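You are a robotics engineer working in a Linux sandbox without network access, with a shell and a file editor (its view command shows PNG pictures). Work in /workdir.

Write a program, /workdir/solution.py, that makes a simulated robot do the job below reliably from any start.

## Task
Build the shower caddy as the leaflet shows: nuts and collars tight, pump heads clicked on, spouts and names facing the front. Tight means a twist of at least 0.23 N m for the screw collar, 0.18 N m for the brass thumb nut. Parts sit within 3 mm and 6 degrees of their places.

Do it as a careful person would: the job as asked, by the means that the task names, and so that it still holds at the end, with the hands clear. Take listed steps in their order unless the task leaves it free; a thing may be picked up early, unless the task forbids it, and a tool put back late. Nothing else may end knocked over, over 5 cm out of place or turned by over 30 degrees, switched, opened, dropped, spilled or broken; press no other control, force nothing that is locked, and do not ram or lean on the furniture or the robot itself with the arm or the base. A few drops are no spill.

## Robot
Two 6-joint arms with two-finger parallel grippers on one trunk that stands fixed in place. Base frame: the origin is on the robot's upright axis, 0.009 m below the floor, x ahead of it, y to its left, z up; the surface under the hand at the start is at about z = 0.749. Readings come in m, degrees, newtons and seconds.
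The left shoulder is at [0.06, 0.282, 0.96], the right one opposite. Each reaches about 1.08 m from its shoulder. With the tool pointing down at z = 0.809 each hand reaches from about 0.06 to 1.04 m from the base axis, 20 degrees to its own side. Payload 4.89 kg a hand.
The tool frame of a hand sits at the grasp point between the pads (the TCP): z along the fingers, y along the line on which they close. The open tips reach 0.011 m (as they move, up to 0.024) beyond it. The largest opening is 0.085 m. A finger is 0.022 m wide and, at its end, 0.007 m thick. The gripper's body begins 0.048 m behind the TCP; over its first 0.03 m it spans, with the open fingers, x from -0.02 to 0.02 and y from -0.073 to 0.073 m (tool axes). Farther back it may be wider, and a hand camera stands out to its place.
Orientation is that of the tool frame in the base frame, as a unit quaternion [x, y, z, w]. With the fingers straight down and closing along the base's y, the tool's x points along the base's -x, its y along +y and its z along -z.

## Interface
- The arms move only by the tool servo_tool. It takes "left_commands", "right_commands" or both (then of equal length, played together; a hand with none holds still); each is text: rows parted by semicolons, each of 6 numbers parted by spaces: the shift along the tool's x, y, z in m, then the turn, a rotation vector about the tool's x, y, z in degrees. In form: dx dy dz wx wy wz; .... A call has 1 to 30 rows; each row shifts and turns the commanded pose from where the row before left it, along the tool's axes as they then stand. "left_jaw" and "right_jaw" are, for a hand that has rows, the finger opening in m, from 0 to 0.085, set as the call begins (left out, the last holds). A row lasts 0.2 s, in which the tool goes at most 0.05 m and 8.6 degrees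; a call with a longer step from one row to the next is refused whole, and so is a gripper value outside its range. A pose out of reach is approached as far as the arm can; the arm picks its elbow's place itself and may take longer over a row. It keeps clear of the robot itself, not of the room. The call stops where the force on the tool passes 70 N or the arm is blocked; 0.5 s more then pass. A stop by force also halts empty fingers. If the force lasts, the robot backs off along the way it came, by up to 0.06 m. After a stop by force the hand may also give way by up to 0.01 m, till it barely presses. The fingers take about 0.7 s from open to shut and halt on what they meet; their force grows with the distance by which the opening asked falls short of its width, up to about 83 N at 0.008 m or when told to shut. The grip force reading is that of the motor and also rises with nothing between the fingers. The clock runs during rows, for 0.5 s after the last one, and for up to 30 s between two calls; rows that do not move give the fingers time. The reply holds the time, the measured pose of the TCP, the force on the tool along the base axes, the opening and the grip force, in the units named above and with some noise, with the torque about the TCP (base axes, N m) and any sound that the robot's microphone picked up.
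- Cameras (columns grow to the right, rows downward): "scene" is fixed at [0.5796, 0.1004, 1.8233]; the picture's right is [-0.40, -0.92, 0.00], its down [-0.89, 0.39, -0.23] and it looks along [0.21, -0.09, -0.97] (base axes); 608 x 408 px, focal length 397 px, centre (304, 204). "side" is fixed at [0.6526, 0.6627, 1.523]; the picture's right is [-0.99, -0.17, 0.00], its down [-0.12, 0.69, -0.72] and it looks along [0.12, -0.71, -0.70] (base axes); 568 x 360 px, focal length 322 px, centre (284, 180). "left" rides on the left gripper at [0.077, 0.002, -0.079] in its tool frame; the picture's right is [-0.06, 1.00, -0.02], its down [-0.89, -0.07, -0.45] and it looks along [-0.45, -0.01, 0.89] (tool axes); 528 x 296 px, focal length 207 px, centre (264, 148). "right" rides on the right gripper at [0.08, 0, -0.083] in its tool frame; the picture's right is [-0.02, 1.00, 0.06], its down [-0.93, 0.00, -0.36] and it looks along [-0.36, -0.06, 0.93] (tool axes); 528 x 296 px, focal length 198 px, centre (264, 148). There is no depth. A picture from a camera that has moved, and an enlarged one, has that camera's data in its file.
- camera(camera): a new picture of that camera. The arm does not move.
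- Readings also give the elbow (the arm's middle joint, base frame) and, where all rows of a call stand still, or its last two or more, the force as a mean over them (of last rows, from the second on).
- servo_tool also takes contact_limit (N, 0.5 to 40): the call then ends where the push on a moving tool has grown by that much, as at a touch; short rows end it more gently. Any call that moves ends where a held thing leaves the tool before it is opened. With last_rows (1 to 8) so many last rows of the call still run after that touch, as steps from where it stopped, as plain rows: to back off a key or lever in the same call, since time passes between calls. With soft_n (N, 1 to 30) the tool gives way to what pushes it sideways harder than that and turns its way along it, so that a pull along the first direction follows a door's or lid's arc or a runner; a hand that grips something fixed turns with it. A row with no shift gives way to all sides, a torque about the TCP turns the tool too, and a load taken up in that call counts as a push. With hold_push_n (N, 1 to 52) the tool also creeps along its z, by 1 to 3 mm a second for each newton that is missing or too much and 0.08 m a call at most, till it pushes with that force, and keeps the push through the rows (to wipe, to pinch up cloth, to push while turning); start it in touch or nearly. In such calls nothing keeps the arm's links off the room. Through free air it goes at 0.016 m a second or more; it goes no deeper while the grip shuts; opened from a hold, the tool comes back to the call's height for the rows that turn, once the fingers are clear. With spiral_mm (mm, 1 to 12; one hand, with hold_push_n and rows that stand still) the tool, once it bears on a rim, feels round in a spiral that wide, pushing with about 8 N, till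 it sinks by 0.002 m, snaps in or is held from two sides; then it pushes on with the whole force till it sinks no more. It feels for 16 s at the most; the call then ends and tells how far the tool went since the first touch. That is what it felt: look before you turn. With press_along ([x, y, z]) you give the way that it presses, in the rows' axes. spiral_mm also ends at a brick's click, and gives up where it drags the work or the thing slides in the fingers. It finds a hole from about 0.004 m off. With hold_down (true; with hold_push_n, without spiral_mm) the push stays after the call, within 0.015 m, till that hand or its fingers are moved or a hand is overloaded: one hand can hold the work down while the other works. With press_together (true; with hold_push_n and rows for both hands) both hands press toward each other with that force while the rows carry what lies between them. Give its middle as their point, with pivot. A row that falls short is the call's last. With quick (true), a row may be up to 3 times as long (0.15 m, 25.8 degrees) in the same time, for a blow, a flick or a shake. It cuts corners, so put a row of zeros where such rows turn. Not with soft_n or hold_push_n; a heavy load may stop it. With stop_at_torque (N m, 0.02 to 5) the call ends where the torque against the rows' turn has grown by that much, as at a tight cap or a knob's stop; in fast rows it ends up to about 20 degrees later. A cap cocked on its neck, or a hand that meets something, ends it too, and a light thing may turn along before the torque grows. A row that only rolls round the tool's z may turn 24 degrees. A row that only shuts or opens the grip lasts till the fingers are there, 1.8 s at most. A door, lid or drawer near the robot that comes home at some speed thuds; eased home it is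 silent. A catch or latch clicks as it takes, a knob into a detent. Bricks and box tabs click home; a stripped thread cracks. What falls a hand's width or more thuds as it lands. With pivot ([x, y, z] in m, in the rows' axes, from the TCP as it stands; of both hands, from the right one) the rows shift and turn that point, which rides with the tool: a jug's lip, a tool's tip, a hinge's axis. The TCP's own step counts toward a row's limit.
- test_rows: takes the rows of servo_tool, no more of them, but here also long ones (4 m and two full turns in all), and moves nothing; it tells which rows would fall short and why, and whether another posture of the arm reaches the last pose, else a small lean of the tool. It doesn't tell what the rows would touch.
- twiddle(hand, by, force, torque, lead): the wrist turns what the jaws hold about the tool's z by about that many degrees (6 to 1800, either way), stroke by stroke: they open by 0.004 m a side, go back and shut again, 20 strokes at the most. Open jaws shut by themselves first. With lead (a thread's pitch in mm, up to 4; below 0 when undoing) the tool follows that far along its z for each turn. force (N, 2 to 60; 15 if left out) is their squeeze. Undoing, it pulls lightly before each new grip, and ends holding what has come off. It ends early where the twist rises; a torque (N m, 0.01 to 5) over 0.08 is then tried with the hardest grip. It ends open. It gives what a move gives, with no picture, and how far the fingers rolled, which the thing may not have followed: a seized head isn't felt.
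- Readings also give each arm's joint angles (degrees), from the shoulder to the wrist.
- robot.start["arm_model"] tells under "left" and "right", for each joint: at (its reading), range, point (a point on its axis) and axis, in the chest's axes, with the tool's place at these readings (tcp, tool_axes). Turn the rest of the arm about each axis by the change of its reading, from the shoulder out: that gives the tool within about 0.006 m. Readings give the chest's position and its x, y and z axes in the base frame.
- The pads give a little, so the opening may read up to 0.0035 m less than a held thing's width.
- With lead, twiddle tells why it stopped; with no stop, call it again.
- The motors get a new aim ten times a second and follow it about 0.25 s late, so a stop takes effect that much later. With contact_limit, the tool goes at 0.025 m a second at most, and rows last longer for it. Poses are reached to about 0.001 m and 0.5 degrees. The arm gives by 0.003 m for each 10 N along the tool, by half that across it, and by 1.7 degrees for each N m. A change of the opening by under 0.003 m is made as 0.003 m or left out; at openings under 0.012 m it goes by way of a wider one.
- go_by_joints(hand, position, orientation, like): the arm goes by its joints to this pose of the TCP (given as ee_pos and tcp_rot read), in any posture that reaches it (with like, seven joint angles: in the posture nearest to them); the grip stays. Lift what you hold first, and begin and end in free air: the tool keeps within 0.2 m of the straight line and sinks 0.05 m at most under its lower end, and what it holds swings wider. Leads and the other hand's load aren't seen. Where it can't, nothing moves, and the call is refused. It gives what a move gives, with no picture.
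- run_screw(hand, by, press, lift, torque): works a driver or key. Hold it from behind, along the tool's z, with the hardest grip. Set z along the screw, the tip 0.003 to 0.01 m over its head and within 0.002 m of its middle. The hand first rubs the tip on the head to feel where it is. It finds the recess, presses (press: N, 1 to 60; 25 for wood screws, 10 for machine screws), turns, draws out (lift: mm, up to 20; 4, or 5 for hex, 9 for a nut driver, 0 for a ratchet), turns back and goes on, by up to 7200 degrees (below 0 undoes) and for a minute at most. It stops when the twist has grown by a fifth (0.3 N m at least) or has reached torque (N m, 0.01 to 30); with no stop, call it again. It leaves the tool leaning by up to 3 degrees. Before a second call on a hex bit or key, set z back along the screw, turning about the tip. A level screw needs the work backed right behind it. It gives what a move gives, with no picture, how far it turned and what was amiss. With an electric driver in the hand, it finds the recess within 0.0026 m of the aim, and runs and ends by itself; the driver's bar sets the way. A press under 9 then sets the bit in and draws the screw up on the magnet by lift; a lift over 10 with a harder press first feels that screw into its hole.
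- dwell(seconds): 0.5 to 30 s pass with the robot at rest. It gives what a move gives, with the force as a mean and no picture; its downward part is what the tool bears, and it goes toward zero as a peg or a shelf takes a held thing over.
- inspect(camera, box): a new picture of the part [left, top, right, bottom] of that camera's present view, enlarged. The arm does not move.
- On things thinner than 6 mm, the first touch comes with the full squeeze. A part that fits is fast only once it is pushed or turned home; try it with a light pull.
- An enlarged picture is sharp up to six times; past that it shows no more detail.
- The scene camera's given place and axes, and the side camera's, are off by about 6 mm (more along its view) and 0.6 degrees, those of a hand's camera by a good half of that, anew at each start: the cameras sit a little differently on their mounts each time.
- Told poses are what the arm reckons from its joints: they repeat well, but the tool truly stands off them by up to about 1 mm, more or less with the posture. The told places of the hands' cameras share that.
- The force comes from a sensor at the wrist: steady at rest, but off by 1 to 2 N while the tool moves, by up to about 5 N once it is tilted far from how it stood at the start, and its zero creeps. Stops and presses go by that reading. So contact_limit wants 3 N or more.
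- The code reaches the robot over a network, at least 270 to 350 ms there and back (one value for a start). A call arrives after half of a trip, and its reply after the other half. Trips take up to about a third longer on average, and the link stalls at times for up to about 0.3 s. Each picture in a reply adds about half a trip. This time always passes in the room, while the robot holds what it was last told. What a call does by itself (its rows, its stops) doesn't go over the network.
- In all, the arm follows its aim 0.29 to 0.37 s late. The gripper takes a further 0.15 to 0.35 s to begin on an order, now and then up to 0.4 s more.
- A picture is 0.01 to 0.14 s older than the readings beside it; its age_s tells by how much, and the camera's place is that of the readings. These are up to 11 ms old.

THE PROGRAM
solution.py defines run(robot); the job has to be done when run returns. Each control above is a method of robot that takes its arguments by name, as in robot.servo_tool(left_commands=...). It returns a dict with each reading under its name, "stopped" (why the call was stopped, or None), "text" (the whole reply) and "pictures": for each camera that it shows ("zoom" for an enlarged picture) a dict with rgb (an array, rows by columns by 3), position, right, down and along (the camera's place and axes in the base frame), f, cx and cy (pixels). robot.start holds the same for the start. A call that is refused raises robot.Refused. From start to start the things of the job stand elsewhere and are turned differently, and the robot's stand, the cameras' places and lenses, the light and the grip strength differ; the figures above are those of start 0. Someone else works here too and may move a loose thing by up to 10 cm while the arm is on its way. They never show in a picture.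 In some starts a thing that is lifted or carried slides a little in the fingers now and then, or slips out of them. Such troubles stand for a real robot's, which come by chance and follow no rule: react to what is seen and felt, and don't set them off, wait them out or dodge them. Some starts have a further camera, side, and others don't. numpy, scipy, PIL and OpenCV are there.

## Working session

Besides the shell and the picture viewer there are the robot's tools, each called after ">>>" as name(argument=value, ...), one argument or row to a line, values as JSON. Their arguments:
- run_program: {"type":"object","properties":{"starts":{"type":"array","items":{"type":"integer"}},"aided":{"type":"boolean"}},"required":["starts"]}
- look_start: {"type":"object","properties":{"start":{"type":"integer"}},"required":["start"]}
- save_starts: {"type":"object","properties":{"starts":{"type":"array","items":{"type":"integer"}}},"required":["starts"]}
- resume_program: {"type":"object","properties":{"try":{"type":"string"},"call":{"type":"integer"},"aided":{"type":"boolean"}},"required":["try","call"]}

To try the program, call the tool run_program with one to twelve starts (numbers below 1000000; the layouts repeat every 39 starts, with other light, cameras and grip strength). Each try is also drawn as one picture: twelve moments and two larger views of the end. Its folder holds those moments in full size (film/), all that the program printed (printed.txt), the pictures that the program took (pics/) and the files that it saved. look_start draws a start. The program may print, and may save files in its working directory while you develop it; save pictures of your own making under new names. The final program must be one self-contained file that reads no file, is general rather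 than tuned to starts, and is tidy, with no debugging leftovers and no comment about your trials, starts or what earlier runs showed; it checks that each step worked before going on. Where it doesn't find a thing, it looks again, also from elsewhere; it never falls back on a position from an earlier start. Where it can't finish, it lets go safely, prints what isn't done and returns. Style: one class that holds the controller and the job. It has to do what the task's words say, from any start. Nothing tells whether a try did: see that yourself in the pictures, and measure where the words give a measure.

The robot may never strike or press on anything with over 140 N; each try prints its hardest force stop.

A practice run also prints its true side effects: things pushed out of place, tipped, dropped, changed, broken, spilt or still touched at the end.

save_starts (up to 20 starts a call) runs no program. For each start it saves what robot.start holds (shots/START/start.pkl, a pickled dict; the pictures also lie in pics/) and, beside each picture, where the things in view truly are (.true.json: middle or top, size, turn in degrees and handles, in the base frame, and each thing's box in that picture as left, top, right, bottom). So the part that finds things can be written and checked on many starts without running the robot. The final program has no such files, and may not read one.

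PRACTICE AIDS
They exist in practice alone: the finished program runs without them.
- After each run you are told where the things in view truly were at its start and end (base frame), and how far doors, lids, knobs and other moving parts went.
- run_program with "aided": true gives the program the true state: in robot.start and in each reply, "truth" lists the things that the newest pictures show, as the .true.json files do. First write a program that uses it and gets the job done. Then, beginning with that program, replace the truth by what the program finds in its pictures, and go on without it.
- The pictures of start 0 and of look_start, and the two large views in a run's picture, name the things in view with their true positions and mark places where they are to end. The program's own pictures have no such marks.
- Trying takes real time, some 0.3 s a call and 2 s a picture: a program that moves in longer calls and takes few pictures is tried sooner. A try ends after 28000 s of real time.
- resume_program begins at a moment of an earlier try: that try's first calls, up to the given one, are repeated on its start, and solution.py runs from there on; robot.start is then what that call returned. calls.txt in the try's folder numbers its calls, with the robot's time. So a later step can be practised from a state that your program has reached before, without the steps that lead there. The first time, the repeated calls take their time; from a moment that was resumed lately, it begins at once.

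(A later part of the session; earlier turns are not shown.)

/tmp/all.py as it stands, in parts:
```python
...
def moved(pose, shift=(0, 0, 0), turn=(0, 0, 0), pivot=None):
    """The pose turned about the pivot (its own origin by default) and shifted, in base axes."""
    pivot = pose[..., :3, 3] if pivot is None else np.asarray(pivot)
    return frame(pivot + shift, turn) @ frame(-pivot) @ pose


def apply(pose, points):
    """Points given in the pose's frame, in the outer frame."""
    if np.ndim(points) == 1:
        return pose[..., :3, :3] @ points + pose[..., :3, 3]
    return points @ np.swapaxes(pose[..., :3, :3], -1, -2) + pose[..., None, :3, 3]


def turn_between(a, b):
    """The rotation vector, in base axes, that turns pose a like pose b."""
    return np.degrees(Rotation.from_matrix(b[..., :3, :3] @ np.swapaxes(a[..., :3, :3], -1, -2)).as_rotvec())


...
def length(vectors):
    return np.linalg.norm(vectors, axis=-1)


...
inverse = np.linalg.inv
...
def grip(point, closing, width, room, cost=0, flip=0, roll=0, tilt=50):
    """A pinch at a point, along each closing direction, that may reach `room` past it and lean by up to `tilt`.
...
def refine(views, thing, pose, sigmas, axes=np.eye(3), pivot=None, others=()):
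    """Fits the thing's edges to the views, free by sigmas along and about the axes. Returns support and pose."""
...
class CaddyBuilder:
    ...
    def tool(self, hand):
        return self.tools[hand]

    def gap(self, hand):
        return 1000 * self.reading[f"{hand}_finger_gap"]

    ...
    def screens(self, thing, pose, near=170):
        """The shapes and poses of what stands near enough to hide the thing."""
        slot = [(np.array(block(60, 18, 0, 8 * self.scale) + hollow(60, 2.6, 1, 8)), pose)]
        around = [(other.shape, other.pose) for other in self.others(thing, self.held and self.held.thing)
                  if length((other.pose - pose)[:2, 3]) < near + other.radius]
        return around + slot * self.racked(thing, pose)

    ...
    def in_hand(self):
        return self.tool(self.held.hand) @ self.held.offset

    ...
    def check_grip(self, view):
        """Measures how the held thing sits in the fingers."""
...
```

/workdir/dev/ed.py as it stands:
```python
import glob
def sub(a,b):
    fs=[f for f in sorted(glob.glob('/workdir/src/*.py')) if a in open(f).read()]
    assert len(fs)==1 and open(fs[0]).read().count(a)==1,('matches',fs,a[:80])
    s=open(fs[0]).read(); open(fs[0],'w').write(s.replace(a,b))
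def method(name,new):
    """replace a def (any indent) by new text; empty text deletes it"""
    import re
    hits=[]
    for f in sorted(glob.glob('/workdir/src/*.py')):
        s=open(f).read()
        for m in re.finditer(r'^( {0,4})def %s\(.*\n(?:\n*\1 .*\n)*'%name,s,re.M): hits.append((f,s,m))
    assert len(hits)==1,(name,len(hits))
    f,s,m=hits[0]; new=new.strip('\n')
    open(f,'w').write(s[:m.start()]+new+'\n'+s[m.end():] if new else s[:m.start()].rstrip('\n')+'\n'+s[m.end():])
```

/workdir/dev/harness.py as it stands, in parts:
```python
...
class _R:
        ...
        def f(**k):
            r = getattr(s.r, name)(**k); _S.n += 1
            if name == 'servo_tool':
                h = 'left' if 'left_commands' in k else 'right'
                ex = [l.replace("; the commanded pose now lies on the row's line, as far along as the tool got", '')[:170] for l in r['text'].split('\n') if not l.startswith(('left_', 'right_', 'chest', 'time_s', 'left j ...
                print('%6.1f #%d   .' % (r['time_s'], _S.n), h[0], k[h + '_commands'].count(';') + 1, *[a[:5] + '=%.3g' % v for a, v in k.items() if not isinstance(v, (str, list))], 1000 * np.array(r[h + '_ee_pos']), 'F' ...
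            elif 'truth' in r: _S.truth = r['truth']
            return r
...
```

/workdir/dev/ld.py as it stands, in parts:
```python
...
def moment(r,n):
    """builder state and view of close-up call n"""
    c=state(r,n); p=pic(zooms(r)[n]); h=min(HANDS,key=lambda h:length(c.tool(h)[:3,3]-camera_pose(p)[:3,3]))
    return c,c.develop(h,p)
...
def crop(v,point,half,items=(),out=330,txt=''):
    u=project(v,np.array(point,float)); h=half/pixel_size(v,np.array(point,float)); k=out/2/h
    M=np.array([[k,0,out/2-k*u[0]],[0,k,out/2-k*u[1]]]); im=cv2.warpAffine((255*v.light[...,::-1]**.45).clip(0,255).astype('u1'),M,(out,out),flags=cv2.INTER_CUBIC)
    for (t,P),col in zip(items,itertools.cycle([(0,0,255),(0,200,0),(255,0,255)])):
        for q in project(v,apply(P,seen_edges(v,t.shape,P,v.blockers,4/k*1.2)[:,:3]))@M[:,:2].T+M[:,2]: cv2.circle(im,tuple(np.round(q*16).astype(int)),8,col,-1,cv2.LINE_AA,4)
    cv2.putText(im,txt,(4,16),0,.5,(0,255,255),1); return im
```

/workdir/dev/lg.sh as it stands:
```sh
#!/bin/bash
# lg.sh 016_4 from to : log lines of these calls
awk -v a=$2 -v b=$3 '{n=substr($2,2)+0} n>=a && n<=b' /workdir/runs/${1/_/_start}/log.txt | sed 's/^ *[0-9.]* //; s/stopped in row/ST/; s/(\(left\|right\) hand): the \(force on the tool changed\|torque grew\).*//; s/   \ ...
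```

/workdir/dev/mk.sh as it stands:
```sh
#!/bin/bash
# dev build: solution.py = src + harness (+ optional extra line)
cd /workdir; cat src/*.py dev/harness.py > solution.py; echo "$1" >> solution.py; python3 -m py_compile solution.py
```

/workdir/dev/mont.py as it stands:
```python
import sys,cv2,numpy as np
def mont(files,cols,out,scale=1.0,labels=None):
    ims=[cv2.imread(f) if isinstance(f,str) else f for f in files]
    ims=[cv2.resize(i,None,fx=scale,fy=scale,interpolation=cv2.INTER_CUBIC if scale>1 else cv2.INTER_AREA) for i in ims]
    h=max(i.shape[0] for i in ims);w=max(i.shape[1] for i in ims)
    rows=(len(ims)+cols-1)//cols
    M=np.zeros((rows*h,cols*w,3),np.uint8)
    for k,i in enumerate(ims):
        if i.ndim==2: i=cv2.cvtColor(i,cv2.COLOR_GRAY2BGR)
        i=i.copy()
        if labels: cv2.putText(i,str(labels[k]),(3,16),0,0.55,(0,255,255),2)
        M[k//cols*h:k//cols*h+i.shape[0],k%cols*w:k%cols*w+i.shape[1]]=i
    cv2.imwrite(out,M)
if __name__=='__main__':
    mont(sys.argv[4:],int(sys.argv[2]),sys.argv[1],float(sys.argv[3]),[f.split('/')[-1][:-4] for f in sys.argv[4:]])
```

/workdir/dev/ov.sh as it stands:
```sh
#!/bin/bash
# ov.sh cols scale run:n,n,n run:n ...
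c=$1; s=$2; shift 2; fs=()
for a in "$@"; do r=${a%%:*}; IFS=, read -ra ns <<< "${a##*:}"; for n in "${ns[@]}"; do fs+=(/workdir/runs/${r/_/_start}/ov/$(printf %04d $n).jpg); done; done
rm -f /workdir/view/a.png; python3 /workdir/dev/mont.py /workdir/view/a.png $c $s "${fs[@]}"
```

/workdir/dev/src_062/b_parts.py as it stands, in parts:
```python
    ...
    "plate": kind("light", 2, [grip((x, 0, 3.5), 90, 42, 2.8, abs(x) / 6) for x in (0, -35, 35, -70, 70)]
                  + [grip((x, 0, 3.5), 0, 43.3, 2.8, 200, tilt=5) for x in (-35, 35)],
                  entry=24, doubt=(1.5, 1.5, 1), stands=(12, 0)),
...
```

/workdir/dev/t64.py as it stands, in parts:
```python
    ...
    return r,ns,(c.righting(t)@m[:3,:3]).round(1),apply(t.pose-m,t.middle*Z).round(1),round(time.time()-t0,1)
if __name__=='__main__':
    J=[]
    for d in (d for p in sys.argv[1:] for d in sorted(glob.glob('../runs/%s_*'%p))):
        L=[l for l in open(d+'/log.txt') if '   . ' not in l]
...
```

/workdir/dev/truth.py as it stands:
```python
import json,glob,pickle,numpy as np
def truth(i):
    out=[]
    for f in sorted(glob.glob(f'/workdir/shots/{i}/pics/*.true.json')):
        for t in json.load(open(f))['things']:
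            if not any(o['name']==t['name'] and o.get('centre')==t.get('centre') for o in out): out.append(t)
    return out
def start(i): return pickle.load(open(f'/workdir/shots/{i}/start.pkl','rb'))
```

```bash
cd /workdir/dev; python3 - <<'EOF'
from ed import *
sub('grip((x, 0, 3.5), 0, 43.3, 2.8, 200, tilt=5)','grip((x, 0, 3.5), 0, 43.3, 2.8, 200, tilt=30)')
EOF
./mk.sh 'def run(robot): c = resumed(robot,"065_254","look0165"); CaddyBuilder.first_look = CaddyBuilder.bring_base = lambda s: None; c.steps = c.steps[:5]; c.build()'; for s in 248 253; do grep -v "   \. " ../runs/065_start$s/log.txt | grep -B14 -A12 "!!!" | grep -v " feel " | cut -c1-170; echo; done
```

```text
 265.1 #163 SEEK False [ 1.6  0.4 13.3] [-0.1  0.1  2.3]
 265.1 #163 !!! insert RuntimeError('the bottle does not go in')
 268.8 #165 grip bottle 0.56 foot [-0.7 -0.1  0.2] [-0.  -0.4 -0.1]
 303.0 #203 FOLLOW [-0.2  0.3 -0.4] [ 0.  -0.   0.1]
 303.0 #203 LOOK s=1.0109 z=733.1 missing []
 303.0 #203 == STEP bottle green [-70.  28.   6.] real 522 cpu 54
 303.0 #203 HOVER bottle green [951.8 210.1 733.3] h-55.8 t0.3 left tilt -20 closing 180 180 at [  0.    0.  114.2] cost 11
 324.4 #207 fit bottle green 0.71 [955.9 212.5 734. ] h-56.1 t0.2 moved [4.1 2.4 0.7] [ 0.1 -0.  -0.3] [207, 205]
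 336.5 #214 grip bottle 0.72 foot [ 0.2 -0.3 -0. ] [-0.1 -0.4 -0.5]
 336.5 #214 fit base light 0.76 [903.3  24.4 732.3] h-105.1 t0.1 moved [ 0.4 -0.5 -0.6] [-0.   0.  -0.1] [214, 212]
 342.4 #216 SEEK True [-0.6 -0.8  2.6] [-0.2  0.1  0.2]

 672.5 #304 fit pump light 0.61 [901.   98.4 778.2] h-88.1 t0.0 moved [ 0.9 -0.3 -1. ] [-0.  -0.   0.1] [304, 302]
 680.0 #306 SEEK True [-0.4  0.5 -1.4] [-0.1 -0.2  0.1]
 685.3 #311 fit collar dark 0.33 [901.1  98.9 884.7] h-88.3 t0.1 moved [ 0.1  0.6 -3.1] [ 0.  0. -0.] [309, 311]
 685.3 #311 SCREW left tilt -20 arc 150
 690.0 #313 fit collar dark 0.86 [900.5  99.3 884.9] h-88.6 t0.1 moved [-0.6  0.4  0.2] [ 0.   0.  -0.3] [313]
 741.7 #329 TIGHT True grip 22 -0.02 0.12 0.22 0.26 0.43
 745.0 #332 fit collar dark 0.81 [899.3  98.8 881. ] h-89.0 t0.1 moved [-1.2 -0.5 -0.3] [ 0.   0.  -0.4] [332]
 748.7 #334 FOLLOW [ 0.3 -0.3  0. ] [-0.  0. -0.]
 748.7 #334 == STEP collar None [  0.   28.  127.6] real 1143 cpu 63
 748.7 #334 HOVER collar dark [763.2 319.7 750.1] h0.1 t0.0 left tilt -20 closing 90 160 at [0.  0.  8.6] cost 14
 757.0 #338 fit collar dark 0.82 [763.1 319.8 749.6] h0.1 t0.0 moved [-0.1  0.1 -0.4] [-0. -0. -0.] [338, 336]
 763.3 #341 !!! take RuntimeError('the collar was not gripped: it is not between the fingers')
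 790.0 #375 FOLLOW [ 0.1 -0.3 -0. ] [ 0.   0.  -0.3]
 809.4 #379 EXAM collar [834.5 312.2 749.8] h-0.5 t0.6 -> collar 0.82 [834.  312.6 750.2] h-0.3 t0.1 [379, 377]
 809.4 #379 LOOK s=1.0737 z=750.1 missing []
 809.4 #379 == STEP collar None [  0.   28.  127.6] real 1213 cpu 78
 809.4 #379 HOVER collar dark [834.  312.6 750.2] h-0.3 t0.1 left tilt -20 closing 90 160 at [0.  0.  8.6] cost 14
 819.5 #383 fit collar dark 0.82 [834.3 312.4 749.8] h-0.4 t0.1 moved [ 0.3 -0.1 -0.4] [ 0.1 -0.1 -0. ] [383, 381]
 832.1 #390 grip collar 0.68 foot [0.4 0.  0.1] [ 0. -0.  0.]
 832.1 #390 fit pump light 0.65 [902.5  24.4 778.2] h-88.3 t0.0 moved [ 0.5  0.3 -1.2] [-0.  -0.   0.2] [390, 388]
 839.6 #392 SEEK True [1.1 0.2 0.8] [ 0.  -0.1 -0.4]
 844.9 #397 fit collar dark 0.81 [902.7  24.4 885.2] h-88.8 t0.1 moved [ 0.2  0.1 -2.6] [-0.  -0.  -0.2] [395, 397]
```

>>> resume_program(
  try="065_start254",
  call=165,
)

```text
start 254: the program ran to its end; ended at 407 s after 38 calls; force stops 0; side effects: none; picture: runs/066_start254/film.png
truly, at the start (base frame, m): caddy base middle [0.903, -0.027, 0.8], turned -69.0 degrees; green caddy bottle middle [0.934, 0.282, 0.797], turned 122.0 degrees; dip tube pump middle [0.787, -0.27, 0.814], turned -42.0 degrees; green name plate middle [0.691, -0.332, 0.758], turned 88.0 degrees; orange caddy bottle middle [0.891, 0.214, 0.797], turned 103.0 degrees; dip tube pump middle [0.825, -0.304, 0.814], turned -128.0 degrees; orange name plate middle [0.693, -0.254, 0.758], turned 88.0 degrees; pink caddy bottle middle [0.751, 0.472, 0.797], turned 103.0 degrees; dip tube pump middle [0.863, -0.337, 0.814], turned 33.0 degrees; pink name plate middle [0.688, -0.409, 0.758], turned 88.0 degrees; lock plate middle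 [0.687, -0.078, 0.754], turned 94.0 degrees; white drip tray middle [0.622, 0.064, 0.748], turned -93.0 degrees; screw collar middle [0.797, 0.22, 0.746], turned -86.0 degrees; pump head middle [0.837, 0.338, 0.748], turned 36.0 degrees; screw collar middle [0.612, -0.216, 0.746], turned -101.0 degrees; pump head middle [0.726, 0.16, 0.748], turned -172.0 degrees
truly, at the end (base frame, m): caddy base middle [0.826, -0.042, 0.8], turned -95.0 degrees; green caddy bottle middle [0.858, 0.02, 0.803], turned 85.0 degrees; dip tube pump middle [0.787, -0.27, 0.814], turned -42.0 degrees; green name plate middle [0.691, -0.332, 0.758], turned 88.0 degrees; orange caddy bottle middle [0.853, -0.045, 0.803], turned 85.0 degrees; dip tube pump middle [0.825, -0.304, 0.814], turned -128.0 degrees; orange name plate middle [0.693, -0.254, 0.758], turned 88.0 degrees; pink caddy bottle middle [0.847, -0.109, 0.803], turned 87.0 degrees; dip tube pump middle [0.863, -0.337, 0.814], turned 33.0 degrees; pink name plate middle [0.688, -0.409, 0.758], turned 88.0 degrees; lock plate middle [0.852, -0.044, 0.841], turned 84.0 degrees; white drip tray middle [0.803, -0.04, 0.754], turned -95.0 degrees; screw collar middle [0.797, 0.22, 0.746], turned -86.0 degrees; pump head middle [0.837, 0.338, 0.748], turned 36.0 degrees; screw collar middle [0.612, -0.216, 0.746], turned -101.0 degrees; pump head middle [0.726, 0.16, 0.748], turned -172.0 degrees
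The caddy is built.
```

```bash
cd /workdir/dev; cut -c1-200 ../runs/066_start254/log.txt | sed -n 1,22p; echo; grep -v "   \. " ../runs/065_start248/log.txt | sed -n '/STEP bottle green/,/!!!/p' | head -40 | grep -v " feel " | cut -c1-170
```

```text
 322.4 #0 == STEP plate None [  0.  28. 106.] real 272 cpu 1
 322.4 #0 STOP [636.  192.  740.5] h90.0 t0.0
 322.4 #0 HOVER plate light [804.9 -67.2 762.5] h88.3 t0.2 left tilt -20 closing 0 0 at [32.6  0.   3.3] cost 214
 329.0 #1   . r 23 [ 419.5 -600.5 1096.4] F [0.7 0.6 0.1] T -0.07 0.1 0.01 gap 85.0 0 e110 s-46
 335.3 #2   . l 24 left_=0.0543 [809.4  26.4 920.5] F [ 0.  -0.2  0.5] T 0.0 0.06 0.0 gap 54.2 0 e66 s18
 337.8 #4   . l 4 [805.6 -34.9 918.6] F [0.7 0.  1.4] T -0.02 0.17 0.0 gap 54.2 0 e59 s21
 337.8 #5 fit plate light 0.86 [805.2 -68.2 762.2] h88.2 t0.3 moved [ 0.3 -1.  -0.3] [-0.2 -0.1 -0.2] [5, 3]
 340.8 #6   . l 6 [805.1 -35.4 803.3] F [ 0.1 -0.2  1.7] T 0.01 0.12 0.03 gap 54.2 0 e63 s22
 342.9 #7   . l 6 conta=6 [805.3 -35.3 784.8] F [ 0.  -0.5  5. ] T 0.1 0.13 0.06 gap 54.2 1 e63 s22
 342.9 #7 feel False [-0.3  0.3  1.9]
 342.9 #8 fit plate light 0.79 [806.1 -68.4 762.3] h87.9 t0.6 moved [ 1.  -0.2  0.2] [-0.   0.9 -0.3] [8]
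 345.2 #9   . l 1 left_=0.0283 [806.3 -35.9 787.1] F [-0.3 -0.2  8.2] T 0.08 0.08 -0.03 gap 40.2 40 e63 s22
 349.6 #10   . l 17 [633.1 224.4 772.1] F [ 0.  -0.7  1. ] T 0.11 0.13 0.07 gap 40.2 40 e119 s7
 349.6 #11 grip plate 0.89 foot [-0.3  0.1 -0.1] [0.2 0.4 0.7]
 351.2 #12   . l 1 [634.1 224.4 769.3] F [0.2 0.1 1.3] T 0.0 0.15 0.0 gap 40.2 40 e119 s8
 352.7 #13   . l 3 conta=3 [634.2 224.4 764.6] F [ 0.5 -1.   2.1] T 0.14 0.19 0.06 gap 40.2 40 e119 s8
 352.7 #13 feel False [-0.  -0.1  0.6]
 354.2 #14   . l 1 left_=0.0492 [634.2 224.6 763.6] F [ 0.7 -0.8  1.7] T 0.08 0.18 0.06 gap 49.1 0 e119 s7
 355.7 #15   . l 3 [634.3 224.7 803.8] F [ 0.7 -0.9  0.2] T 0.1 0.11 0.03 gap 49.1 0 e119 s7
 355.7 #15 HOVER plate light [636.  192.  740.5] h90.0 t0.0 right tilt -10 closing 90 270 at [0.  0.  3.3] cost 7
 361.6 #16   . l 24 [ 420.6  598.3 1102.1] F [0.5 0.2 0.4] T -0.04 0.1 -0.01 gap 48.8 0 e109 s-46
 369.0 #17   . r 29 right=0.0531 [572.4 192.7 895.1] F [0.8 0.2 0.5] T -0.02 0.12 0.04 gap 53.0 0 e69 s-52

  84.8 #51 == STEP bottle green [-70.  28.   6.] real 175 cpu 36
  84.8 #51 HOVER bottle green [952.2 211.3 731.8] h34.7 t0.0 left tilt -20 closing 90 180 at [  0.    0.  114.2] cost 11
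  94.2 #55 fit bottle green 0.75 [952.  210.5 733.3] h34.3 t0.1 moved [-0.2 -0.8  1.4] [-0.  -0.  -0.4] [55, 53]
 105.7 #62 grip bottle 0.57 foot [ 0.4 -0.1 -0.1] [-0.  -0.1 -0.2]
 105.7 #62 fit base light 0.75 [902.8  24.8 733.9] h-105.1 t0.0 moved [-0.9  0.1  0.6] [ 0.   0.  -0.1] [62, 60]
 156.0 #93 SEEK False [-0.4 -2.5 12.7] [-0.4 -0.  -0.3]
 160.5 #97 grip bottle 0.54 foot [-0.2 -0.1  0.1] [-0.  -0.3 -0.2]
 160.5 #97 fit base light 0.75 [903.2  24.6 733.1] h-105.1 t0.0 moved [ 0.4 -0.2 -0.8] [-0.  0. -0.] [97, 95]
```

```bash
cd /workdir/dev; ./ov.sh 3 0.62 065_248:62,97,214; ./lg.sh 065_248 55 76 170 | grep -v "feel"; ./lg.sh 065_248 208 216 170 | grep -v "feel"
```

```text
#55 fit bottle green 0.75 [952. 210.5 733.3] h34.3 t0.1 moved [-0.2 -0.8 1.4] [-0. -0. -0.4] [55, 53]
#56 l 4 [946.3 206.8 885.3] F [0.5 0.2 0.2] T -0.05 0.06 0.04 gap 38.1 0 e42 s42
#57 l 6 conta=6 [946.5 206.9 865.1] F [0.4 -0.3 0.7] T 0.04 0.07 0.08 gap 38.1 0 e44 s41
#58 l 1 left_=0.0192 [946.4 207. 865.2] F [0.6 -0.2 0.7] T 0.01 0.06 0.08 gap 22.4 39 e44 s41
#59 l 12 [927. 29.6 901. ] F [-0.3 0.7 -0.3] T -0.12 -0.05 0.0 gap 22.4 38 e36 s1
#61 l 4 [942.9 87. 903.1] F [0.1 0.2 0.3] T -0.02 0.0 0.0 gap 22.4 39 e39 s-3
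#62 grip bottle 0.57 foot [0.4 -0.1 -0.1] [-0. -0.1 -0.2]
#62 fit base light 0.75 [902.8 24.8 733.9] h-105.1 t0.0 moved [-0.9 0.1 0.6] [0. 0. -0.1] [62, 60]
#63 l 3 [943.2 86.9 887.2] F [0.2 0.5 0.2] T -0.09 0.02 0.0 gap 22.4 38 e41 s-3
#64 l 9 conta=4 [942.8 87.1 883.4] F [-0.2 0. 0.7] T -0.02 -0.06 0.02 gap 22.4 38 e41 s-3 ST 6 
#65 l 7 conta=8 [942.4 87. 883.3] F [-0.5 0.5 1.2] T -0.08 -0.13 0.0 gap 22.4 38 e41 s-3 ST 5 
#66 l 2 [943.7 87.6 885.2] F [0. 0.5 0. ] T -0.08 -0.03 -0.02 gap 22.4 39 e40 s-3
#67 l 8 conta=4 [942.9 87.8 883.4] F [0. 0.7 0.7] T -0.14 -0.04 -0.01 gap 22.4 39 e41 s-3 ST 4 
#68 l 7 conta=8 [942.7 87.9 883.4] F [0.3 0.7 0.6] T -0.15 -0.06 0.01 gap 22.4 39 e41 s-3 ST 4 
#69 l 2 [944.1 88. 885.2] F [0. 0.7 -0.4] T -0.12 -0.03 0.0 gap 22.4 38 e40 s-2
#70 l 8 conta=4 [943.8 87.3 883.5] F [0.2 0.5 0. ] T -0.08 -0.02 0.0 gap 22.4 39 e40 s-2 ST 4 
#71 l 7 conta=8 [943.9 87.7 883.5] F [-0.2 0.8 0.9] T -0.07 0.01 0.0 gap 22.4 38 e40 s-2 ST 5 
#72 l 2 [941.8 86.7 884.8] F [0.1 0.7 0.1] T -0.08 0.01 -0.01 gap 22.4 38 e41 s-3
#73 l 7 conta=4 [941.6 87.3 883.2] F [-0.2 0.3 0.9] T -0.06 -0.06 0.0 gap 22.4 38 e41 s-3 ST 4 
#74 l 7 conta=8 [941.4 87.3 883.2] F [-0.1 0.4 0.4] T -0.06 -0.11 0.0 gap 22.4 39 e41 s-3 ST 5 
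#75 l 2 [944.6 86.4 885.2] F [-0.1 0.3 0.1] T -0.07 -0.04 0.02 gap 22.4 39 e40 s-3
#76 l 8 conta=4 [944.2 86.3 883.3] F [-0.3 0.5 0.6] T -0.09 -0.06 0.01 gap 22.4 38 e40 s-3 ST 4 
#208 l 4 [950.5 209.1 885.5] F [0.6 -0.2 0.1] T 0.02 0.09 0.06 gap 38.9 0 e41 s41
#209 l 5 conta=6 [950.5 209.5 866.1] F [0.7 -0.1 0.4] T 0.02 0.09 0.06 gap 38.9 0 e43 s41
#210 l 1 left_=0.02 [950.5 209.5 866.3] F [0.9 -0.3 0.5] T 0.03 0.11 0.07 gap 22.7 25 e43 s41
#211 l 12 [925.9 29.7 902.1] F [0. 0.8 0.3] T -0.1 -0.01 -0.02 gap 22.7 28 e36 s1
#213 l 4 [942.9 87.8 902.9] F [0.3 0.3 0.1] T -0.04 0.01 0.0 gap 22.7 28 e40 s-3
#214 grip bottle 0.72 foot [0.2 -0.3 -0. ] [-0.1 -0.4 -0.5]
#214 fit base light 0.76 [903.3 24.4 732.3] h-105.1 t0.1 moved [0.4 -0.5 -0.6] [-0. 0. -0.1] [214, 212]
#215 l 3 [943.7 86.5 886.8] F [0.2 0.5 -0.1] T -0.07 0.0 0.0 gap 22.7 28 e40 s-3
#216 l 9 conta=4 [943.7 86.5 873.4] F [0.4 1. 0.7] T -0.12 0.06 -0.01 gap 22.7 27 e40 s-3 ST 9 
#216 SEEK True [-0.6 -0.8 2.6] [-0.2 0.1 0.2]
```

View /workdir/view/a.png

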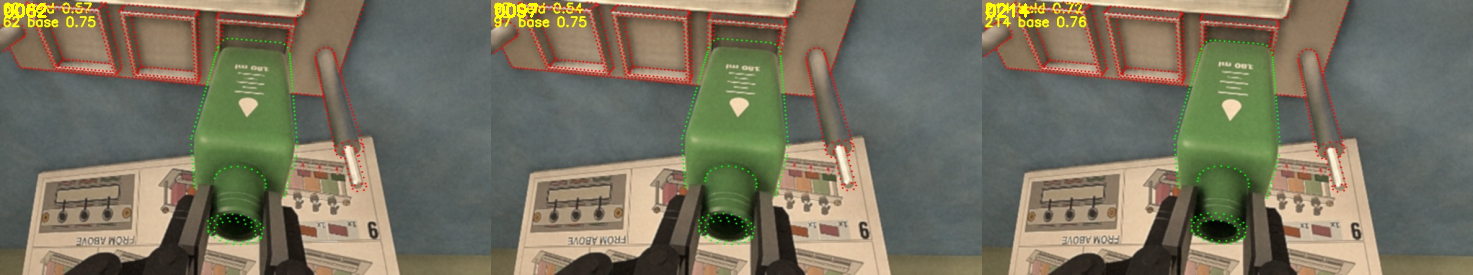

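```bash
cd /workdir/dev; cat > t66.py <<'EOF'
from ld import *
import ld, multiprocessing as mp
_r=refine; L=[]
def rf(*a,**k):
    r=_r(*a,**k); L.append(r); return r
ld.refine=rf
def job(a):
    r,n,tries=a; c,v=moment(r,n); L.clear(); m=c.in_hand()
    try: c.check_grip(v)
    except RuntimeError: return None
    if len(L)<2: return None
    return r,n,tries,round(L[0][0],2),round(L[1][0],2),round(length(L[1][1][:2,3]-L[0][1][:2,3]),1),round(length(turn_between(L[0][1],L[1][1])),1)
if __name__=='__main__':
    J=[]
    for d in (d for p in sys.argv[2:] for d in sorted(glob.glob('../runs/%s_*'%p))):
        A=[l for l in open(d+'/log.txt') if '   . ' not in l]
        for i,l in enumerate(A):
            if ' grip '+sys.argv[1] in l:
                k=next(j for j in range(i+1,len(A)) if not re.search(' feel | fit ',A[j]))
                if 'SEEK' in A[k]: J.append((d.split('/')[-1].replace('start',''),int(re.search(r'#(\d+)',l)[1]),sum(' feel ' in x for x in A[i:k])))
    R=[r for r in mp.Pool(2).map(job,J) if r]; print(len(J),len(R),'tries',np.bincount([j[2] for j in J]))
    for r in R:
        if r[4]>r[3] and r[5]>1.5 or r[2]>6: print(*r)
EOF
python3 t66.py bottle 050 054 055 058 064 065
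```

```text
181 56 tries [  0 126  11   1   1   0   0   0   0   0   1   0   1   2   0   0   0   0   0   0  32   5   0   0   1]
050_214 96 20 0.5 0.58 3.4 1.8
050_214 129 20 0.51 0.53 3.4 1.8
050_214 162 21 0.53 0.62 2.7 2.0
054_219 99 1 0.65 0.66 3.8 3.0
054_221 63 1 0.5 0.54 4.4 2.2
054_222 81 20 0.28 0.72 10.8 5.5
054_222 116 20 0.6 0.72 4.8 2.6
054_222 151 20 0.57 0.72 5.6 2.9
055_226 108 1 0.65 0.66 9.9 5.2
058_235 81 1 0.54 0.57 3.6 1.7
058_272 97 20 0.67 0.67 0.2 1.0
058_272 130 20 0.66 0.66 0.3 0.4
058_272 163 20 0.66 0.67 1.0 1.1
065_248 62 20 0.49 0.57 8.6 4.4
065_248 97 20 0.53 0.54 8.2 4.1
065_248 132 20 0.54 0.67 6.9 4.8
065_253 97 2 0.68 0.69 1.9 1.9
```

```bash
cd /workdir/dev; grep -c "SEEK False" ../runs/0{38,47,50,54,55,58,64,65}_*/log.txt | grep -v ":0" | cut -c9-; grep "does not go in" ../runs/0{38,47,50,54,55,58,64,65}_*/log.txt | cut -c9-120; python3 - <<'EOF'
from ld import *
ims=[]
for r,n in (('065_248',62),('065_248',132),('050_214',96),('058_272',97)):
    c,v=moment(r,n); t=c.held.thing; m=c.in_hand(); tool=c.tool(c.held.hand); cl=tool[:3,1]; pv=apply(m,c.held.point)
    give=min(c.gap(c.held.hand)/c.held.width,1); sq=tool@np.diag([1,give,1,1])@inverse(tool); p=sq@m
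    axes=np.array([np.cross(cl,p[:3,2]),cl,p[:3,2]]).T; sc=c.screens(t,p)
    F=[refine([v],t,moved(p,turn=a*cl,pivot=pv),(1,1,1,.3,2,3),axes,pv,sc) for a in range(-8,9,2)]
    print(r,n,[(round(f[0],2),round(float((f[1]-p)[:3,3]@axes[:,0]),1),round(float((f[1]-p)[2,3]),1)) for f in F])
    ims.append(crop(v,apply(m,20*Z),55,[(t,max(F,key=lambda f:f[0])[1])],380,'%s %d'%(r,n)))
cv2.imwrite('/workdir/view/a.png',np.hstack(ims))
EOF
```

```text
038_start144/log.txt:1
047_start200/log.txt:1
047_start201/log.txt:2
050_start213/log.txt:1
050_start214/log.txt:3
050_start216/log.txt:8
054_start220/log.txt:1
054_start222/log.txt:3
055_start231/log.txt:1
055_start233/log.txt:18
058_start272/log.txt:3
065_start248/log.txt:3
065_start252/log.txt:1
050_start214/log.txt: 347.2 #194 !!! insert RuntimeError('the bottle does not go in')
050_start216/log.txt: 662.6 #317 !!! insert RuntimeError('the bottle does not go in')
050_start216/log.txt: 944.5 #478 !!! insert RuntimeError('the bottle does not go in')
054_start222/log.txt: 328.3 #182 !!! insert RuntimeError('the bottle does not go in')
055_start233/log.txt: 351.2 #195 !!! insert RuntimeError('the bottle does not go in')
055_start233/log.txt: 603.9 #342 !!! insert RuntimeError('the bottle does not go in')
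055_start233/log.txt: 854.6 #490 !!! insert RuntimeError('the bottle does not go in')
055_start233/log.txt:1105.8 #637 !!! insert RuntimeError('the bottle does not go in')
055_start233/log.txt:1354.2 #783 !!! insert RuntimeError('the bottle does not go in')
055_start233/log.txt:1603.2 #929 !!! insert RuntimeError('the bottle does not go in')
058_start272/log.txt: 331.4 #194 !!! insert RuntimeError('the bottle does not go in')
065_start248/log.txt: 265.1 #163 !!! insert RuntimeError('the bottle does not go in')
065_248 62 [(np.float64(0.56), 6.6, -0.1), (np.float64(0.56), 6.5, -0.0), (np.float64(0.55), 6.5, -0.2), (np.float64(0.55), 6.3, 0.0), (np.float64(0.52), 1.1, -0.0), (np.float64(0.57), -3.2, -1.0), (np.float64(0.54), -6.4, -0.9), (np.float64(0.45), -14.3, -0.0), (np.float64(0.38), -15.0, 1.1)]
065_248 132 [(np.float64(0.65), 6.7, -0.5), (np.float64(0.64), 5.9, 0.5), (np.float64(0.64), 5.9, 0.5), (np.float64(0.61), 5.4, 0.4), (np.float64(0.6), -1.6, -0.7), (np.float64(0.6), -3.3, -0.7), (np.float64(0.55), -8.9, -0.3), (np.float64(0.51), -10.7, -0.1), (np.float64(0.37), -18.6, 1.3)]
050_214 96 [(np.float64(0.28), 13.0, 0.3), (np.float64(0.37), 5.4, 0.5), (np.float64(0.49), 1.9, 0.5), (np.float64(0.5), 1.9, 0.5), (np.float64(0.5), 1.9, 0.4), (np.float64(0.48), -8.1, -0.5), (np.float64(0.48), -8.2, -0.5), (np.float64(0.46), -11.5, -0.3), (np.float64(0.35), -18.1, 0.9)]
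058_272 97 [(np.float64(0.69), 8.7, 0.2), (np.float64(0.73), 6.8, 0.1), (np.float64(0.7), 6.0, -0.1), (np.float64(0.67), -0.6, 0.2), (np.float64(0.67), -0.7, 0.2), (np.float64(0.67), -0.9, 0.2), (np.float64(0.67), -1.1, 0.2), (np.float64(0.67), -1.6, 0.1), (np.float64(0.58), -3.6, 0.2)]
```

View /workdir/view/a.png

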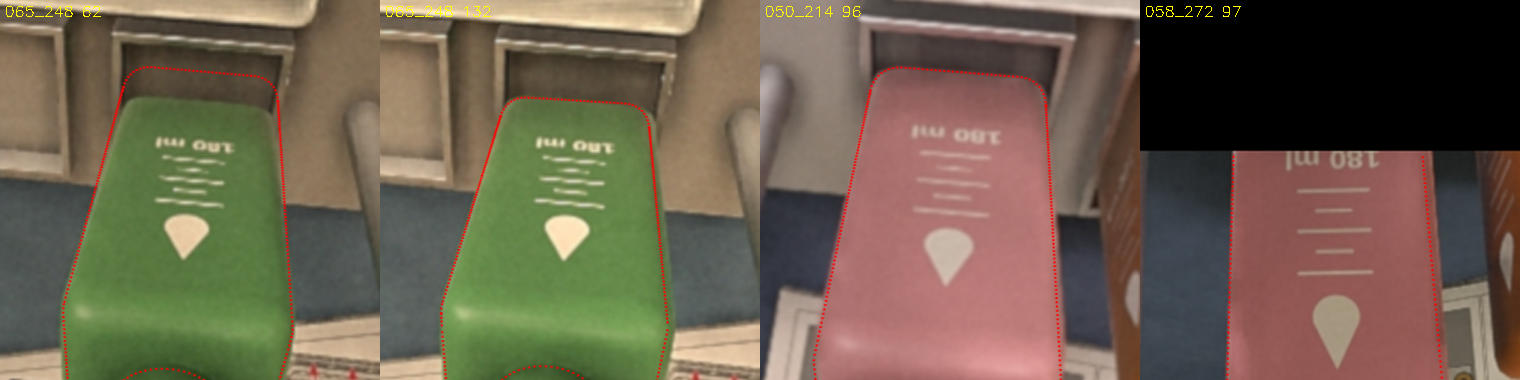

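```bash
cd /workdir/dev; for d in ../runs/0{38,4?,5?,6?}_*; do f=$d/printed.txt; [ -f $f ] || continue; [ $(ls -d ${d%_*}_* | wc -l) -ge 3 ] || continue; echo "${d:8} drop=$(grep -c ' DROP ' $d/log.txt) $(grep slipped $f | awk '{printf "%s,",$3}') $(tail -1 $f | cut -c1-28)"; done > /tmp/l.txt; grep -c . /tmp/l.txt; grep -v "is built" /tmp/l.txt; echo; grep "drop=0" /tmp/l.txt | grep "is built" | awk '$3!="The"{printf "%s ",$3}'
```

```text
64
038_start143 drop=0 head, Not done: head, green name, 
038_start151 drop=0 bottle, Not done: pink bottle, plate
050_start214 drop=0  Not done: head, head, head, 
050_start216 drop=0  Not done: green bottle, oran
054_start222 drop=0 bottle, Not done: orange bottle, pla
055_start228 drop=0 tray, Not done: collar, head, head
055_start231 drop=0 tray, Not done: orange name, pink 
055_start233 drop=0  Not done: pink bottle, plate
065_start254 drop=0 plate, Not done: plate, nut, nut, p

tray, head, plate, name, bottle, tray,name, name, nut,name, pump,pump, head,head, head,head, head, tray,pump,name, nut, collar,plate, collar, pump, collar, pump, 
```

```bash
cd /workdir/dev; ./mk.sh
```

```text
(no output)
```

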